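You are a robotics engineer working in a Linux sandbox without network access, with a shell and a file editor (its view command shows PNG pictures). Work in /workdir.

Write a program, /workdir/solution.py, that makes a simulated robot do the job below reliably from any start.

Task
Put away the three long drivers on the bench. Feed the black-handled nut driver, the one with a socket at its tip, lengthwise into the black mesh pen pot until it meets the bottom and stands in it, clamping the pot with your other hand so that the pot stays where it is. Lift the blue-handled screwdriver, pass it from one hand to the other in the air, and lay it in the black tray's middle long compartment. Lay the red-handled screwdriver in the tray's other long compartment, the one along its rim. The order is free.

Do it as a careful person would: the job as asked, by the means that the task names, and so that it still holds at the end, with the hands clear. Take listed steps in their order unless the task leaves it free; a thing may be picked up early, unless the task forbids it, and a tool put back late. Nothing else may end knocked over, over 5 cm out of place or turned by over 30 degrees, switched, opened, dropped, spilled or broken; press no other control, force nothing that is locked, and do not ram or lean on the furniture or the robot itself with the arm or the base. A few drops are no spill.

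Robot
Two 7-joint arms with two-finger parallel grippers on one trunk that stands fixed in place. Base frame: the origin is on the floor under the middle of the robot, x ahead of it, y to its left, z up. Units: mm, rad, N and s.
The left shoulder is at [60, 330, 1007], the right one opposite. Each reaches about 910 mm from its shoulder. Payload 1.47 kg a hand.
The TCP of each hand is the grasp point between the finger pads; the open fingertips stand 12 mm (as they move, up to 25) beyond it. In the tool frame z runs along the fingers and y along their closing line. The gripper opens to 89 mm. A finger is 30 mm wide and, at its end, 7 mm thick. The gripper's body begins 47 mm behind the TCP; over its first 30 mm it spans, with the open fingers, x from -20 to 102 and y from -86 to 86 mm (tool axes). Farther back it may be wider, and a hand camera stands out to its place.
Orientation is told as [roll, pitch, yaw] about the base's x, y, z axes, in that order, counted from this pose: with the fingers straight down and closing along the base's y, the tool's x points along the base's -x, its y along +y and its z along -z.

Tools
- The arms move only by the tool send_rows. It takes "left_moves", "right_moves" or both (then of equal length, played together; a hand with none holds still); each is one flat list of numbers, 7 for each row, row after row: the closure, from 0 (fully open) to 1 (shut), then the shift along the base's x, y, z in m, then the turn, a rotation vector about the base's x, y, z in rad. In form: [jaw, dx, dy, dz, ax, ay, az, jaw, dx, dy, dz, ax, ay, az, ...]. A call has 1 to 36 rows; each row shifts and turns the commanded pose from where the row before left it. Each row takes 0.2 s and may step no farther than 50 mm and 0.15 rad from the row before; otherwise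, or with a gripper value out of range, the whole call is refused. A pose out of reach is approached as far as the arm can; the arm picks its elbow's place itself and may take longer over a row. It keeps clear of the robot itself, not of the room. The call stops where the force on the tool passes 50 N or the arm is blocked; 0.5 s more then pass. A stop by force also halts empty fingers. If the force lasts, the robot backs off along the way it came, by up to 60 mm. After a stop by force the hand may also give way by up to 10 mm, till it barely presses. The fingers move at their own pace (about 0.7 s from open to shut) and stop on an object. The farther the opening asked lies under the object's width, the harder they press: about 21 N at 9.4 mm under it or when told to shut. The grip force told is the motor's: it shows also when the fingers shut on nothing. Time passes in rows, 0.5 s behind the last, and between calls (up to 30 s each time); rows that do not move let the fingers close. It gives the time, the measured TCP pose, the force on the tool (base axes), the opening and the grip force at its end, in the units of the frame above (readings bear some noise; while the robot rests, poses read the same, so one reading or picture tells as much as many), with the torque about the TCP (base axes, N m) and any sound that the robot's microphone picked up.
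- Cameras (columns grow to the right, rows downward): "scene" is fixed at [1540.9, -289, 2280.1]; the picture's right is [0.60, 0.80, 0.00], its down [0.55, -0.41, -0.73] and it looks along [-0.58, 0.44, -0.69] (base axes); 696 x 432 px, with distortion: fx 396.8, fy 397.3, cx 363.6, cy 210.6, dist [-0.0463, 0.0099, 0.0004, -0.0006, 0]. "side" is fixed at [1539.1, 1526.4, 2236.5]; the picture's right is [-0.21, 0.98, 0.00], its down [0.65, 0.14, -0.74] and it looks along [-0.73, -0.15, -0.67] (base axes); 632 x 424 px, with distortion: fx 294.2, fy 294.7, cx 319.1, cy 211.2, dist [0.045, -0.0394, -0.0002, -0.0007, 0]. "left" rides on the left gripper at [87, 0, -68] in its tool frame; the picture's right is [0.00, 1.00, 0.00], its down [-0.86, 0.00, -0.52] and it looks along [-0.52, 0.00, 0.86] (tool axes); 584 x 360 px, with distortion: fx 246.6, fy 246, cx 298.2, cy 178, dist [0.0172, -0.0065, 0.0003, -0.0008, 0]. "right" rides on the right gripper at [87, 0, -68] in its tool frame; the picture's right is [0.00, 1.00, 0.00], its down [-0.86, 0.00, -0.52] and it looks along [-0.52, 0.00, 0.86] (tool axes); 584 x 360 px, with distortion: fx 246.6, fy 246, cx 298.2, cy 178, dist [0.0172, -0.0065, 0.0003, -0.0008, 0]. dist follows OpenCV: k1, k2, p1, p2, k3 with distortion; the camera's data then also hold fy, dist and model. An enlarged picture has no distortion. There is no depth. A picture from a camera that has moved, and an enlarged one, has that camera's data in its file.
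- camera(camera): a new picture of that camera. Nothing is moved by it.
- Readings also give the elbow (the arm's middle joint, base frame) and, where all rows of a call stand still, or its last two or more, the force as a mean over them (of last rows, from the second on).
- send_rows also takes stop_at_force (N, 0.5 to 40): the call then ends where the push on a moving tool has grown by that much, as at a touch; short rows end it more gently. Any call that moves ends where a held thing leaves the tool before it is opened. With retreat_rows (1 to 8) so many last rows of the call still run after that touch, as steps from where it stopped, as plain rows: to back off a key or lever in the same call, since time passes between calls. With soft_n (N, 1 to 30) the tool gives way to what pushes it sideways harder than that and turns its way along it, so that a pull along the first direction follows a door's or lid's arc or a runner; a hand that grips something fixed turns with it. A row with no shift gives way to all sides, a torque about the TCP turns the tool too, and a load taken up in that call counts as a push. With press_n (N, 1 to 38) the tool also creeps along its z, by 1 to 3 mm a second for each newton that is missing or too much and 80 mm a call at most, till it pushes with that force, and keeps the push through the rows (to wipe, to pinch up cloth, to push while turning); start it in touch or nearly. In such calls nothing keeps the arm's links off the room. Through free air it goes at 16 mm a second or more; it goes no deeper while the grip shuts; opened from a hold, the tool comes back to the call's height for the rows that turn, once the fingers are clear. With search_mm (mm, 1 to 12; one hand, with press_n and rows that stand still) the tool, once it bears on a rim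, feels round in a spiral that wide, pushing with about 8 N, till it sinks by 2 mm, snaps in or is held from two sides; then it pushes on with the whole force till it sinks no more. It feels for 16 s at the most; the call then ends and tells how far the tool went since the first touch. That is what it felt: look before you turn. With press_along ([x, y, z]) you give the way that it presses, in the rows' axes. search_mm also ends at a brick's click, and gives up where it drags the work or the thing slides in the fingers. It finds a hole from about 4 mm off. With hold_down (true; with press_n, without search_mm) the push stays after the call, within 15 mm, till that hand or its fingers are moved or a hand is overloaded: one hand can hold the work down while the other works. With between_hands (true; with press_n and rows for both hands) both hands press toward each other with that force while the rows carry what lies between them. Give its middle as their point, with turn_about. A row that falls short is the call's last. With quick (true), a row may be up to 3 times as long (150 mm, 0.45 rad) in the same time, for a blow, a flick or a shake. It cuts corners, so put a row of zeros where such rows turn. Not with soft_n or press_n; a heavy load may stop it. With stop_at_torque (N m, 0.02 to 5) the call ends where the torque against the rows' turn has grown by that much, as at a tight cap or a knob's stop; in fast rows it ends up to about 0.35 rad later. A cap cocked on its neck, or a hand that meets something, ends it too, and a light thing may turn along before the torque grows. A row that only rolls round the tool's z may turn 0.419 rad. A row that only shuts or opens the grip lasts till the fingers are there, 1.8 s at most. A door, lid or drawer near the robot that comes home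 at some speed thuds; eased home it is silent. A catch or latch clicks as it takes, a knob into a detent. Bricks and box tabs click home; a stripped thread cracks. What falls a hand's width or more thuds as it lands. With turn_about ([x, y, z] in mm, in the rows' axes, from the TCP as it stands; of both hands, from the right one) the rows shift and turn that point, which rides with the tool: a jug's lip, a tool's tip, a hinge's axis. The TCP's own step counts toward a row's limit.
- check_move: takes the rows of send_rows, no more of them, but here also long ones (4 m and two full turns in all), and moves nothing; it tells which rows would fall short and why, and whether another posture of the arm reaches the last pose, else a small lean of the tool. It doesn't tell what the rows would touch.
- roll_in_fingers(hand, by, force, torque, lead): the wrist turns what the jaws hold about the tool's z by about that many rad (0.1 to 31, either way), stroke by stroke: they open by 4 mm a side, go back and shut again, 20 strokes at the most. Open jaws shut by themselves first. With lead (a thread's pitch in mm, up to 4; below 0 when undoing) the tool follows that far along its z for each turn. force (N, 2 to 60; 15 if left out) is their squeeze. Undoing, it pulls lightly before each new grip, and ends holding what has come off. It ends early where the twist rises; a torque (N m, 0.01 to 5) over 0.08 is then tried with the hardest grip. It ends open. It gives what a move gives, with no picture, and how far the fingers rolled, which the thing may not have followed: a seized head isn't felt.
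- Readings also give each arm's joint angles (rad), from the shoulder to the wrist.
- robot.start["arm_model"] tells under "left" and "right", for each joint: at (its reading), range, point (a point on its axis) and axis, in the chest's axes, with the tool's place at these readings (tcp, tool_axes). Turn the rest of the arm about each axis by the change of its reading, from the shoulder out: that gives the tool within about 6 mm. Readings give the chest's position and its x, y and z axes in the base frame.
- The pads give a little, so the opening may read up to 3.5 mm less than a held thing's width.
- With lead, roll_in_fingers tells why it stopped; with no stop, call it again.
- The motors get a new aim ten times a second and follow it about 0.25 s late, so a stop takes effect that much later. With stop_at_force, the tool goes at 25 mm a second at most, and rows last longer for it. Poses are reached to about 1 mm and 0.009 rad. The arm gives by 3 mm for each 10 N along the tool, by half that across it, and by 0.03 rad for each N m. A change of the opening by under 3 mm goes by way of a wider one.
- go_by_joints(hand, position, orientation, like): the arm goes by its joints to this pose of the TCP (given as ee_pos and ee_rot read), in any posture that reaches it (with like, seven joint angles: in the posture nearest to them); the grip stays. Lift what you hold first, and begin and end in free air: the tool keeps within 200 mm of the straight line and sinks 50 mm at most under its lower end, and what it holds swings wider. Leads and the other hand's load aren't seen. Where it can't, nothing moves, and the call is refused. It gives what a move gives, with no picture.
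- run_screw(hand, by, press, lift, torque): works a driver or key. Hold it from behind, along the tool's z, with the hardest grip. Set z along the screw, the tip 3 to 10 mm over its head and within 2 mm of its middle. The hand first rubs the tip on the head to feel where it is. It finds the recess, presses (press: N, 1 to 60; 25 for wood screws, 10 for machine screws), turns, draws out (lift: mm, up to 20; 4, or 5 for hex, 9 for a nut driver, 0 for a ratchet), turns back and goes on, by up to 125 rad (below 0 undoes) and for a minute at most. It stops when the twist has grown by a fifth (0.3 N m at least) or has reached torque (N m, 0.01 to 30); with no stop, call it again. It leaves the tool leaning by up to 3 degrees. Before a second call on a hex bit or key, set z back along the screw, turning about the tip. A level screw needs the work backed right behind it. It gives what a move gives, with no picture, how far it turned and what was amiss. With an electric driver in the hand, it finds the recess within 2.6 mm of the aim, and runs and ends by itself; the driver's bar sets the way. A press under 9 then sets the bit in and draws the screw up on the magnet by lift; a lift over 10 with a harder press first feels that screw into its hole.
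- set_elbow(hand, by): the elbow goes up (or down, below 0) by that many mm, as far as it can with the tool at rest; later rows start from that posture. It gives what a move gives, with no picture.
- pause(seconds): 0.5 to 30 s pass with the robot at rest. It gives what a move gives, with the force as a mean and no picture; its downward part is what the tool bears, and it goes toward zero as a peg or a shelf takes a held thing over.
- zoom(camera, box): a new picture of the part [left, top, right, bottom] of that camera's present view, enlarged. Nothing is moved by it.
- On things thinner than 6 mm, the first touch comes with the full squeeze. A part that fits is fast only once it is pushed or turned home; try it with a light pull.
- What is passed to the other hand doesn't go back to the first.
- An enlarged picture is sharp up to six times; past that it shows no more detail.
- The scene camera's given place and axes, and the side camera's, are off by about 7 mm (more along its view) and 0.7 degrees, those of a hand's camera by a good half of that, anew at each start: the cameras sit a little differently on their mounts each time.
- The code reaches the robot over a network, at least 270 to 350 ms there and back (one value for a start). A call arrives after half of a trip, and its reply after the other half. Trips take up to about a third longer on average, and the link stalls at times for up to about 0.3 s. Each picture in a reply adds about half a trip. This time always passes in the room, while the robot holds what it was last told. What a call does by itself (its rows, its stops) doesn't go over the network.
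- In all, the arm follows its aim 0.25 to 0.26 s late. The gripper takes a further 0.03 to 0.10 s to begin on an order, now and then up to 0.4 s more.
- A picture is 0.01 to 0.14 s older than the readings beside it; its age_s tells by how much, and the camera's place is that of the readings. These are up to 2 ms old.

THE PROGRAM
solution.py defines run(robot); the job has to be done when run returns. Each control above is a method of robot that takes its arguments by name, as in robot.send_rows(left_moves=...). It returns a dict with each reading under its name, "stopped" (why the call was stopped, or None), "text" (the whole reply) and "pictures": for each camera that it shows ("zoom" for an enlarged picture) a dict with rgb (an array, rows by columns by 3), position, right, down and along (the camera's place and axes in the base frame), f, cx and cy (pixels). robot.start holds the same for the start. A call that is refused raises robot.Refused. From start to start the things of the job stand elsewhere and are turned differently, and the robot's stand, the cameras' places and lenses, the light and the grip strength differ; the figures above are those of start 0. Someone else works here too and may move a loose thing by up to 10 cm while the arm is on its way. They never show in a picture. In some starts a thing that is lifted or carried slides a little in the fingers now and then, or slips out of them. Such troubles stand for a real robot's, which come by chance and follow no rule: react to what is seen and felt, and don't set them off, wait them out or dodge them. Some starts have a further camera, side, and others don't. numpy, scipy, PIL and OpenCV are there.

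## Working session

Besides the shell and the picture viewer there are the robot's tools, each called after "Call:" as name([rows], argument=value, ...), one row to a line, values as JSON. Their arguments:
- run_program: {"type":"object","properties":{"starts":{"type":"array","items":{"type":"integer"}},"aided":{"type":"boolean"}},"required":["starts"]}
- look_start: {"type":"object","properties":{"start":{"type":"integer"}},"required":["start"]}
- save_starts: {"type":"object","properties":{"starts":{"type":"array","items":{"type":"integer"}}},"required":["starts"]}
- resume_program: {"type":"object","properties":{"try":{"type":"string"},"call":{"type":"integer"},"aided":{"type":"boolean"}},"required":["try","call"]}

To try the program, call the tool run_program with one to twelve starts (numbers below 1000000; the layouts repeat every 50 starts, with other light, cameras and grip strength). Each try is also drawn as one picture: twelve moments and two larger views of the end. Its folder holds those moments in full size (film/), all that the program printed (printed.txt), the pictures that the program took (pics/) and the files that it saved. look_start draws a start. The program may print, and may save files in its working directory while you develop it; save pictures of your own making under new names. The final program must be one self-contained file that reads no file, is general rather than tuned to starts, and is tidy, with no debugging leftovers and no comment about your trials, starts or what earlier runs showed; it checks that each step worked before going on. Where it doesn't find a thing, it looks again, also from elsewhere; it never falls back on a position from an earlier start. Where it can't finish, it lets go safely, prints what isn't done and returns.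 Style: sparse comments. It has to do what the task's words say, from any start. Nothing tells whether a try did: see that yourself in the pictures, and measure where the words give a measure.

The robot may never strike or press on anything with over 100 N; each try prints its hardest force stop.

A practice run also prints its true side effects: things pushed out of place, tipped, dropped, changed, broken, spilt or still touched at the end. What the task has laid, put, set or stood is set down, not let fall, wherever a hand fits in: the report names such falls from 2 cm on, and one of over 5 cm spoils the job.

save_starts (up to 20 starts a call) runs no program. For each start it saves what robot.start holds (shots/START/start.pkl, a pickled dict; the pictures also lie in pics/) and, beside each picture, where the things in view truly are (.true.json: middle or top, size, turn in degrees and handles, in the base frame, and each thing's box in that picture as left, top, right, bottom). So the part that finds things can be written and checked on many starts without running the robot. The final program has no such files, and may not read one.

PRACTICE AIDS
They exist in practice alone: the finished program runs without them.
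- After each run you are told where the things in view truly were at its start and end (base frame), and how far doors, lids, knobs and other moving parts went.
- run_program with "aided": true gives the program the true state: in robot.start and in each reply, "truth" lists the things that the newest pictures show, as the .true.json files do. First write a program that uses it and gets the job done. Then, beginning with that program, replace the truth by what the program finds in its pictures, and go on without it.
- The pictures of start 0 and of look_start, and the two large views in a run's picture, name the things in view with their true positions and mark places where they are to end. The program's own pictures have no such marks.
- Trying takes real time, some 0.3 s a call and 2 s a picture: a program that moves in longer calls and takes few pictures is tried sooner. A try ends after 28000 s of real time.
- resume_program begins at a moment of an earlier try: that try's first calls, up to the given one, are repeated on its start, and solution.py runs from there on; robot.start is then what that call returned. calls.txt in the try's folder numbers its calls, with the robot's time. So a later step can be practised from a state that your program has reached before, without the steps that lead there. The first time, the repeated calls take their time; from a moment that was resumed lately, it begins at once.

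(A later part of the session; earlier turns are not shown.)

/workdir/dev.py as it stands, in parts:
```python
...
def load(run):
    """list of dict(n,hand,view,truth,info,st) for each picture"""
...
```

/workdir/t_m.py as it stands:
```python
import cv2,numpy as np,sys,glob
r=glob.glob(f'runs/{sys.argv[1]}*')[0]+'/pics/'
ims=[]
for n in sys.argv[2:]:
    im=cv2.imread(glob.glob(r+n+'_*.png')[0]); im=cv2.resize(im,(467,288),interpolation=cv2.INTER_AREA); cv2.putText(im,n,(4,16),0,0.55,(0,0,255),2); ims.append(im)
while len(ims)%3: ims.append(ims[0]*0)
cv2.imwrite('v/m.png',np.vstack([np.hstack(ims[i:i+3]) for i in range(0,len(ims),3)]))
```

```bash
cd /workdir && cat > t_nutslip.py <<'E'
import glob,json,re,numpy as np
for run in sorted(glob.glob('runs/0[2-4]*')):
    try: t=open(run+'/printed.txt').read()
    except: continue
    n=t.count('nut driver has slipped')
    if not n or 'FORCED' in t: continue
    ps=sorted(glob.glob(run+'/pics/*_left.json'))
    rows=[]
    for p in ps:
        c=json.load(open(p)); R=np.array([c['right'],c['down'],c['along']])
        z=-0.52*R[1]+0.86*R[2]; x=-0.86*R[1]-0.52*R[2]
        tcp=np.array(c['position'])-87*x+68*z
        rows.append((p.split('/')[-1][:3],tcp,z))
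    # from the pass on
    k=[i for i,r in enumerate(rows) if abs(r[2][2])<0.5]
    out=[]
    for name,tcp,z in rows[(k[0]+2 if k else 0):]:
        kind='U' if abs(z[2])<0.6 else ('look' if tcp[2]>1000 else 'g' if tcp[2]<850 else 'h')
        if kind!='look': out.append(f"{kind}({tcp[0]:.0f},{tcp[1]:.0f},{tcp[2]:.0f})")
        elif out and out[-1]!='|': out.append('|')
    print(run[5:],n,' '.join(o for o in out))
E
python t_nutslip.py
```

```text
021_start58 2 h(578,194,908) g(578,192,827) h(578,190,907) U(533,223,1078) | U(554,271,947) U(554,186,949) U(553,139,1075) U(533,226,1077) | h(413,279,895) g(391,306,823) h(489,313,909) h(579,196,908) g(577,192,827) h(577,190,906) U(534,224,1077) U(558,87,1080)
024_start201 1 h(530,142,907) g(531,139,827) h(531,138,909) U(471,68,1076) | U(536,157,942) U(497,84,945) U(472,42,1073) U(470,68,1070) U(447,-67,1077)
024_start207 1 h(586,221,905) g(586,220,825) | h(537,210,906) g(538,208,826) h(538,205,907) U(507,90,1076) U(506,-49,1080)
024_start210 1 h(562,365,908) g(561,370,827) | h(470,293,904) g(458,310,827) h(488,307,910) U(529,178,1049) U(529,42,1076)
025_start212 2 h(578,95,907) g(579,92,829) h(579,89,908) U(511,71,1079) | U(508,26,993) h(510,-42,944) | U(510,24,994) U(512,-33,949) h(512,20,994) h(513,-44,945) | U(511,72,1080) U(511,-68,1080)
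025_start213 1 h(592,42,908) g(591,39,829) h(592,38,908) | h(401,-121,908) g(400,-123,828) h(484,-45,907) U(519,32,1080) U(544,-105,1079)
025_start216 1 h(581,195,908) g(580,194,828) | h(580,194,907) g(580,189,828) h(581,190,907) U(516,136,1077) U(540,-2,1078)
026_start227 1 h(629,92,908) g(631,89,829) h(631,87,908) | h(487,-86,908) g(488,-88,828) h(529,-72,907) U(576,3,1084) U(600,-134,1080)
026_start228 2 h(629,144,905) g(629,139,825) h(630,138,907) U(522,96,1078) | U(532,223,949) U(530,137,950) U(532,90,1078) U(523,96,1078) | U(524,170,946) U(523,83,950) U(522,35,1076) U(524,94,1078) U(524,-46,1079)
026_start230 1 h(540,392,908) g(541,396,828) | h(599,388,909) g(600,390,829) h(600,393,907) U(476,169,1080) U(475,31,1080)
028_start1051 3 h(531,141,908) g(530,138,829) h(532,136,908) | h(535,123,909) g(537,121,829) h(537,118,908) U(471,67,1078) | U(489,3,991) | U(489,-1,991) U(450,-51,945) h(328,-154,908) g(326,-156,828) h(325,-159,907) U(469,63,1081) U(445,-76,1081)
028_start1052 1 h(566,276,908) g(566,281,828) | h(481,276,907) g(480,281,829) h(534,264,906) U(528,155,1083) U(552,19,1079)
028_start1058 1 h(581,194,907) g(581,192,827) | h(586,190,907) g(586,186,827) h(586,186,908) U(534,223,1078) U(559,85,1078)
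033_start1060 3 h(563,362,907) g(563,366,829) h(562,368,907) | h(544,358,908) g(542,362,828) h(544,364,908) | h(528,132,991) h(534,80,935) | h(666,43,908) g(667,41,827) h(666,38,909) U(529,177,1080) U(528,37,1079)
033_start1061 1 h(530,143,908) g(531,140,827) | h(503,140,908) h(500,124,907) h(502,140,907) h(500,127,909) g(500,130,831) h(502,136,913) U(479,187,1061) U(479,51,1079) U(479,191,1072) U(479,61,1077)
034_start1074 2 h(598,77,906) g(598,73,829) | h(580,75,908) g(580,73,828) h(579,70,907) | h(623,73,908) g(622,71,827) h(622,67,909) U(490,22,1076) U(490,-117,1082)
038_start1084 1 h(589,74,908) g(589,72,826) | h(605,74,907) g(605,72,828) h(605,69,907) U(521,-11,1078) U(545,-148,1077)
038_start1087 3 h(559,225,908) g(561,229,827) h(560,231,908) U(485,50,1079) | U(484,155,942) U(485,71,951) U(484,24,1077) | h(452,96,908) g(451,96,827) h(483,112,907) U(486,51,1081) | U(488,186,943) U(487,102,954) U(487,56,1077) U(486,53,1077) U(486,-86,1079)
038_start1090 1 h(628,193,908) g(628,190,828) | h(672,196,908) g(672,194,827) h(673,191,906) U(576,223,1075) U(599,86,1078)
038_start1095 1 h(588,44,907) g(590,41,826) h(588,37,908) |
039_start1099 3 h(630,92,908) g(628,91,824) | h(628,93,904) g(627,89,824) | h(631,88,903) g(631,86,824) | h(697,95,903) g(697,93,824) | h(697,95,904) g(697,94,823) | h(697,94,904) g(697,92,824) | h(696,95,904) g(697,93,824) | h(697,95,903) g(697,93,823) | h(697,95,904) g(698,93,823) | h(697,95,904) g(697,93,823) | h(697,95,903) g(698,92,823) | h(697,95,903) g(698,93,824) | h(698,95,903) g(698,93,824) | h(699,94,904) g(699,93,823)
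045_start1113 1 h(593,42,908) g(598,39,829) | h(604,39,908) g(604,36,828) h(604,34,906) U(542,29,1078) U(543,-109,1078)
046_start1120 2 h(582,89,907) g(581,88,828) h(581,88,907) U(543,42,1077) | h(668,-91,905) g(684,-99,828) h(693,-106,909) U(542,38,1018) | h(364,17,905) g(345,21,828) h(463,21,911) U(542,42,1041) U(522,-90,1076)
046_start1122 2 h(581,143,907) g(581,140,826) | h(647,137,907) g(646,135,826) | h(622,125,907) g(624,122,826) h(622,120,904) U(541,45,1079) U(454,-96,1080)
046_start1126 1 h(590,142,906) g(590,145,825) | h(636,156,904) g(634,160,825) h(634,163,904) U(590,36,1076) U(599,-101,1079)
046_start1129 1 h(505,269,908) g(505,272,828) h(505,275,910) U(488,42,1074) | U(487,165,947) U(487,79,951) U(488,30,1078) U(488,39,1081) U(420,-101,1076)
```

```bash
cd /workdir && ls runs/046_start1120/film && python - <<'E'
import glob,cv2,numpy as np
print([cv2.imread(p).shape for p in sorted(glob.glob('runs/046_start1120/film/*'))][:14])
E
```

```text
00_0s.png
01_29s.png
02_58s.png
03_78s.png
04_102s.png
05_131s.png
06_168s.png
07_211s.png
08_263s.png
09_321s.png
10_402s.png
11_497s.png
[(400, 640, 3), (400, 640, 3), (400, 640, 3), (400, 640, 3), (400, 640, 3), (400, 640, 3), (400, 640, 3), (400, 640, 3), (400, 640, 3), (400, 640, 3), (400, 640, 3), (400, 640, 3)]
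```

```bash
cd /workdir && cat > t_diff.py <<'E'
import glob,sys,cv2,numpy as np
rows=[]
for run in sum((sorted(glob.glob(f'runs/{a}*')) for a in sys.argv[1:]),[]):
    fs=sorted(glob.glob(run+'/film/*')); a,b=(cv2.imread(f)[220:390,110:440] for f in (fs[0],fs[-1]))
    A,B=(cv2.GaussianBlur(x,(0,0),0.8).astype(float) for x in (a,b))
    d=(A-B).mean(2); d-=cv2.GaussianBlur(d,(0,0),7)
    im=(b*0.45+110).astype(np.uint8); im[d>22]=(0,0,255); im[d<-22]=(255,0,0)
    cv2.putText(im,run.split('start')[1],(4,16),0,0.55,(0,110,0),2); rows.append(im)
while len(rows)%4: rows.append(rows[0]*0)
cv2.imwrite('v/m.png',np.vstack([np.hstack(rows[i:i+4]) for i in range(0,len(rows),4)]))
E
python t_diff.py 045 046
```

```text
(no output)
```

View /workdir/v/m.png

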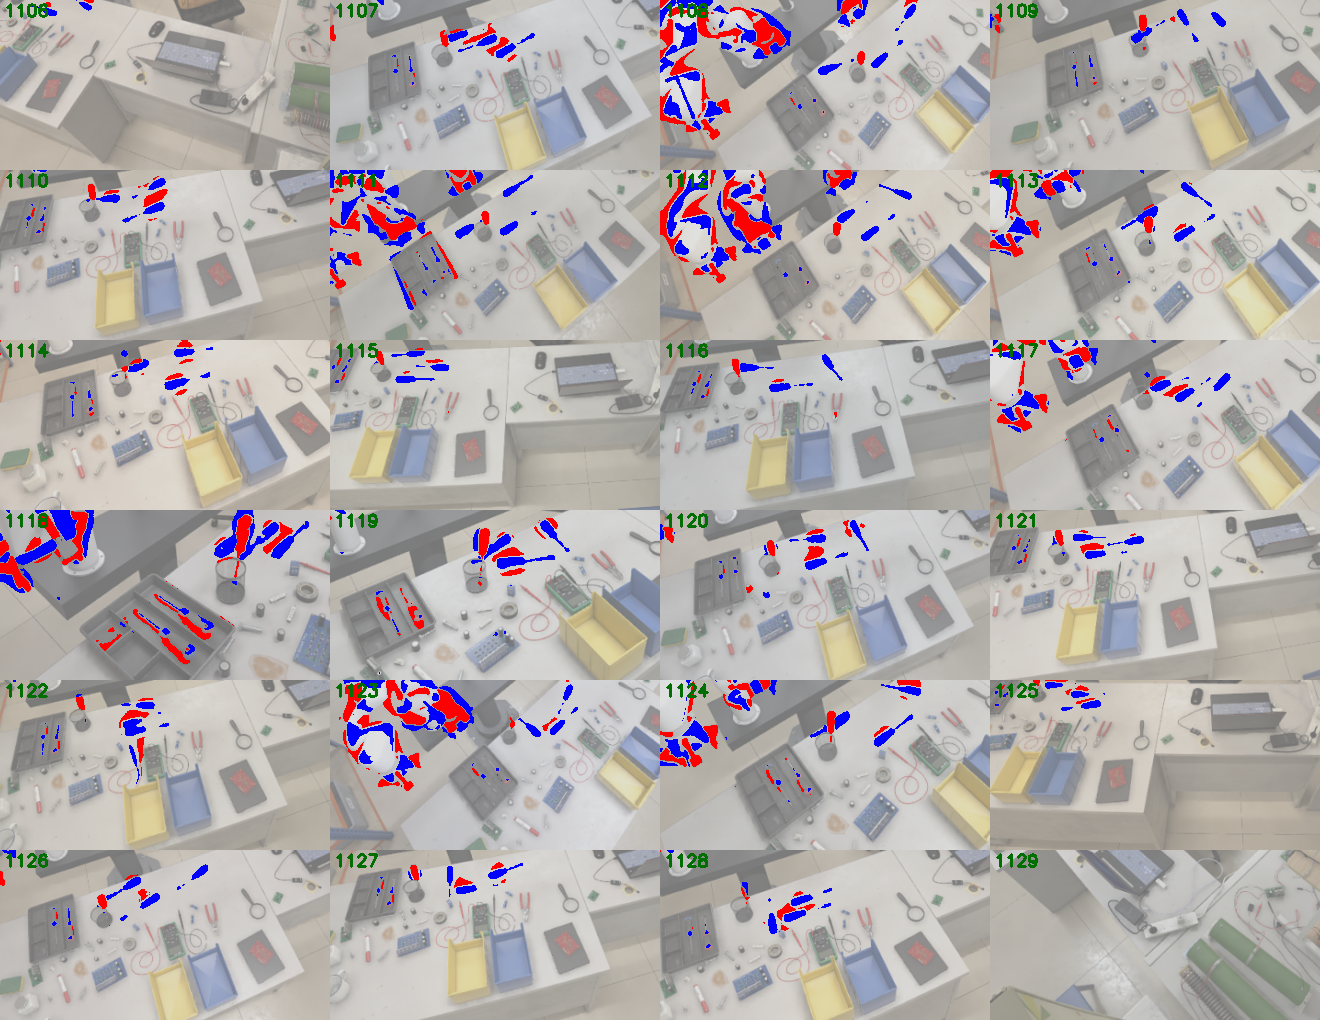

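```bash
cd /workdir && sed -e 's/\[220:390,110:440\]//' -e 's/%4/%2/; s/i+4/i+2/; s/len(rows),4/len(rows),2/' t_diff.py > t_diff2.py && python t_diff2.py 045_start1106 045_start1115 046_start1125 046_start1129 && cp v/m.png v/m2.png && ls runs/046_start1122/pics | grep png | tr '\n' ' '
```

```text
000_left.png 000_right.png 000_scene.png 000_side.png 002_left.png 005_right.png 011_right.png 013_right.png 021_right.png 024_right.png 026_right.png 037_right.png 043_left.png 045_left.png 052_left.png 059_left.png 060_right.png 062_left.png 063_right.png 071_right.png 079_right.png 081_right.png 091_right.png 096_left.png 098_left.png 107_left.png 110_left.png 113_left.png 122_left.png 126_left.png 128_left.png 134_left.png 137_right.png 139_right.png 145_left.png 148_left.png 161_right.png 164_right.png 166_right.png 169_right.png 
```

View /workdir/v/m2.png

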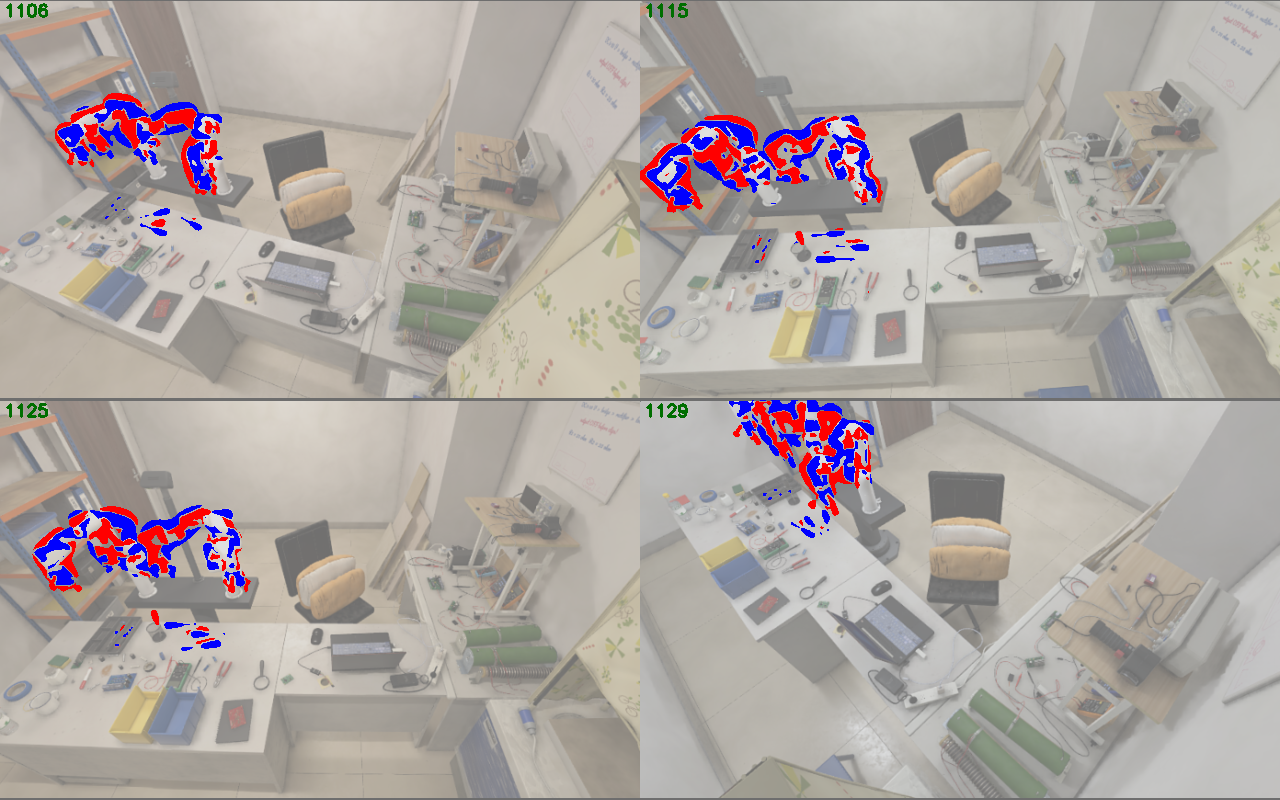

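```bash
cd /workdir && python t_m.py 046_start1122 096 107 110 122 126 169 && python - <<'E'
import cv2,numpy as np,glob
fs=sorted(glob.glob('runs/046_start1122/film/*'))
top=cv2.imread('v/m.png')
ims=[cv2.resize(cv2.imread(f)[245:335,190:315],(700,504),interpolation=cv2.INTER_CUBIC) for f in (fs[0],fs[-1])]
cv2.imwrite('v/m.png',np.vstack([top[:,:1400],np.hstack(ims)]))
E
```

```text
(no output)
```

View /workdir/v/m.png

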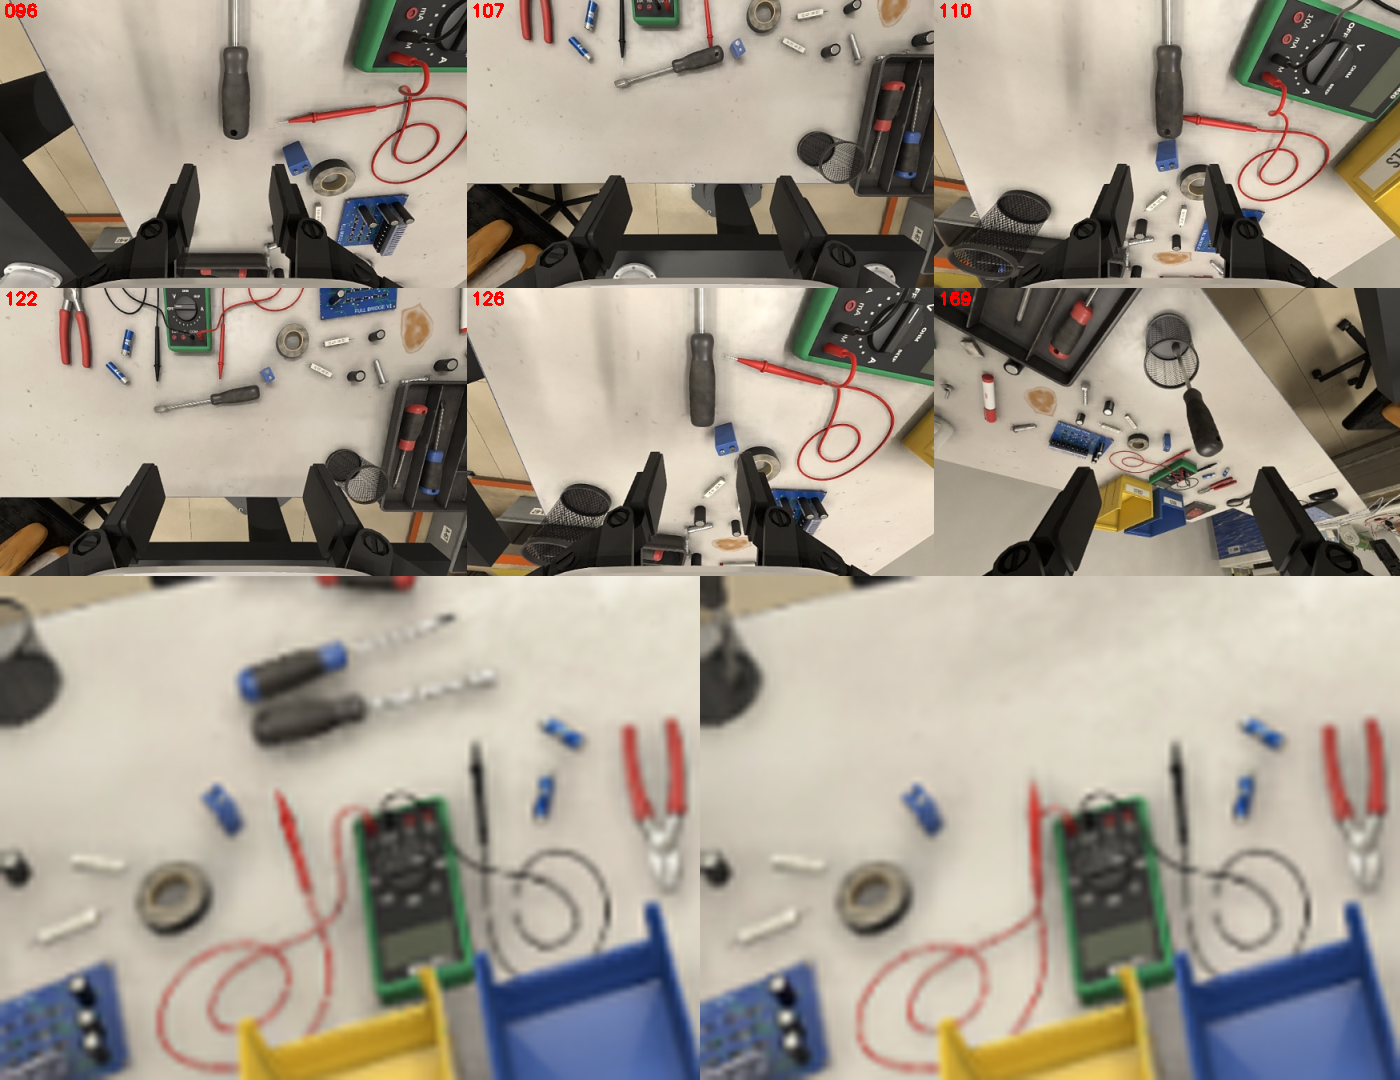

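```bash
cd /workdir && python - <<'E'
import json,cv2,numpy as np
r='runs/046_start1122/pics/'
def top(n):
    c=json.load(open(r+n+'.json')); im=cv2.imread(r+n+'.png')
    xs,ys=np.meshgrid(np.arange(800,600,-0.5),np.arange(260,40,-0.5),indexing='ij')
    P=np.stack([xs,ys,np.full_like(xs,756)],-1)-c['position']
    u=c['cx']+c['f']*(P@c['right'])/(P@c['along']); v=c['cy']+c['fy']*(P@c['down'])/(P@c['along'])
    o=cv2.remap(im,u.astype('f4'),v.astype('f4'),cv2.INTER_CUBIC)
    b,g,rr=o.astype(int).transpose(2,0,1); m=((rr-g)>70).astype('u1')
    m=cv2.morphologyEx(m,cv2.MORPH_OPEN,np.ones((9,9),'u1'))
    k,l,s,_=cv2.connectedComponentsWithStats(m); i=1+s[1:,4].argmax()
    pts=np.c_[xs[l==i],ys[l==i]]; w=np.linalg.svd(pts-pts.mean(0),full_matrices=False)[2][0]
    print(n,pts.mean(0).round(),np.degrees(np.arctan(w[1]/w[0])).round()); return o
cv2.imwrite('v/m.png',np.hstack([top(n) for n in ('096_left','122_left','126_left')]))
E
```

```text
096_left [693. 131.] 10.0
122_left [707. 170.] -5.0
126_left [699. 165.] -4.0
```

View /workdir/v/m.png

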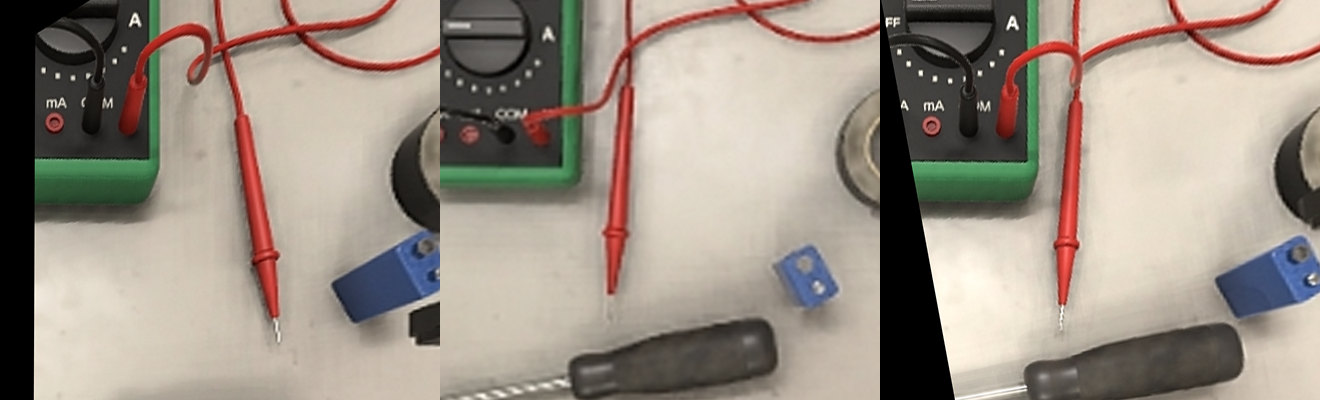

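```bash
cd /workdir && cmp solution.py runs/046_start1129/solution.py && cmp solution.py runs/045_start1106/solution.py && echo same; grep -nE "open\(|pickle|truth|import |print\(|DEV|trial|earlier|TODO" solution.py; python - <<'E'
import ast,re
s=open('/workdir/solution.py').read(); t=ast.parse(s)
names=[n.name for n in ast.walk(t) if isinstance(n,(ast.FunctionDef,ast.ClassDef))]
print('unused:',[n for n in set(names) if len(re.findall(r'\b'+n+r'\b',s))<2 and not n.startswith('__')])
E
```

```text
same
2:from contextlib import suppress
3:from itertools import islice, product
5:import cv2
6:import numpy as np
7:from scipy.linalg import null_space
8:from scipy.spatial.distance import cdist
9:from scipy.spatial.transform import Rotation
1622:                print(f"Setback: {failure}.")
1645:            print(f"Not done: the {driver.name} has not been set down in its place.")
unused: []
```

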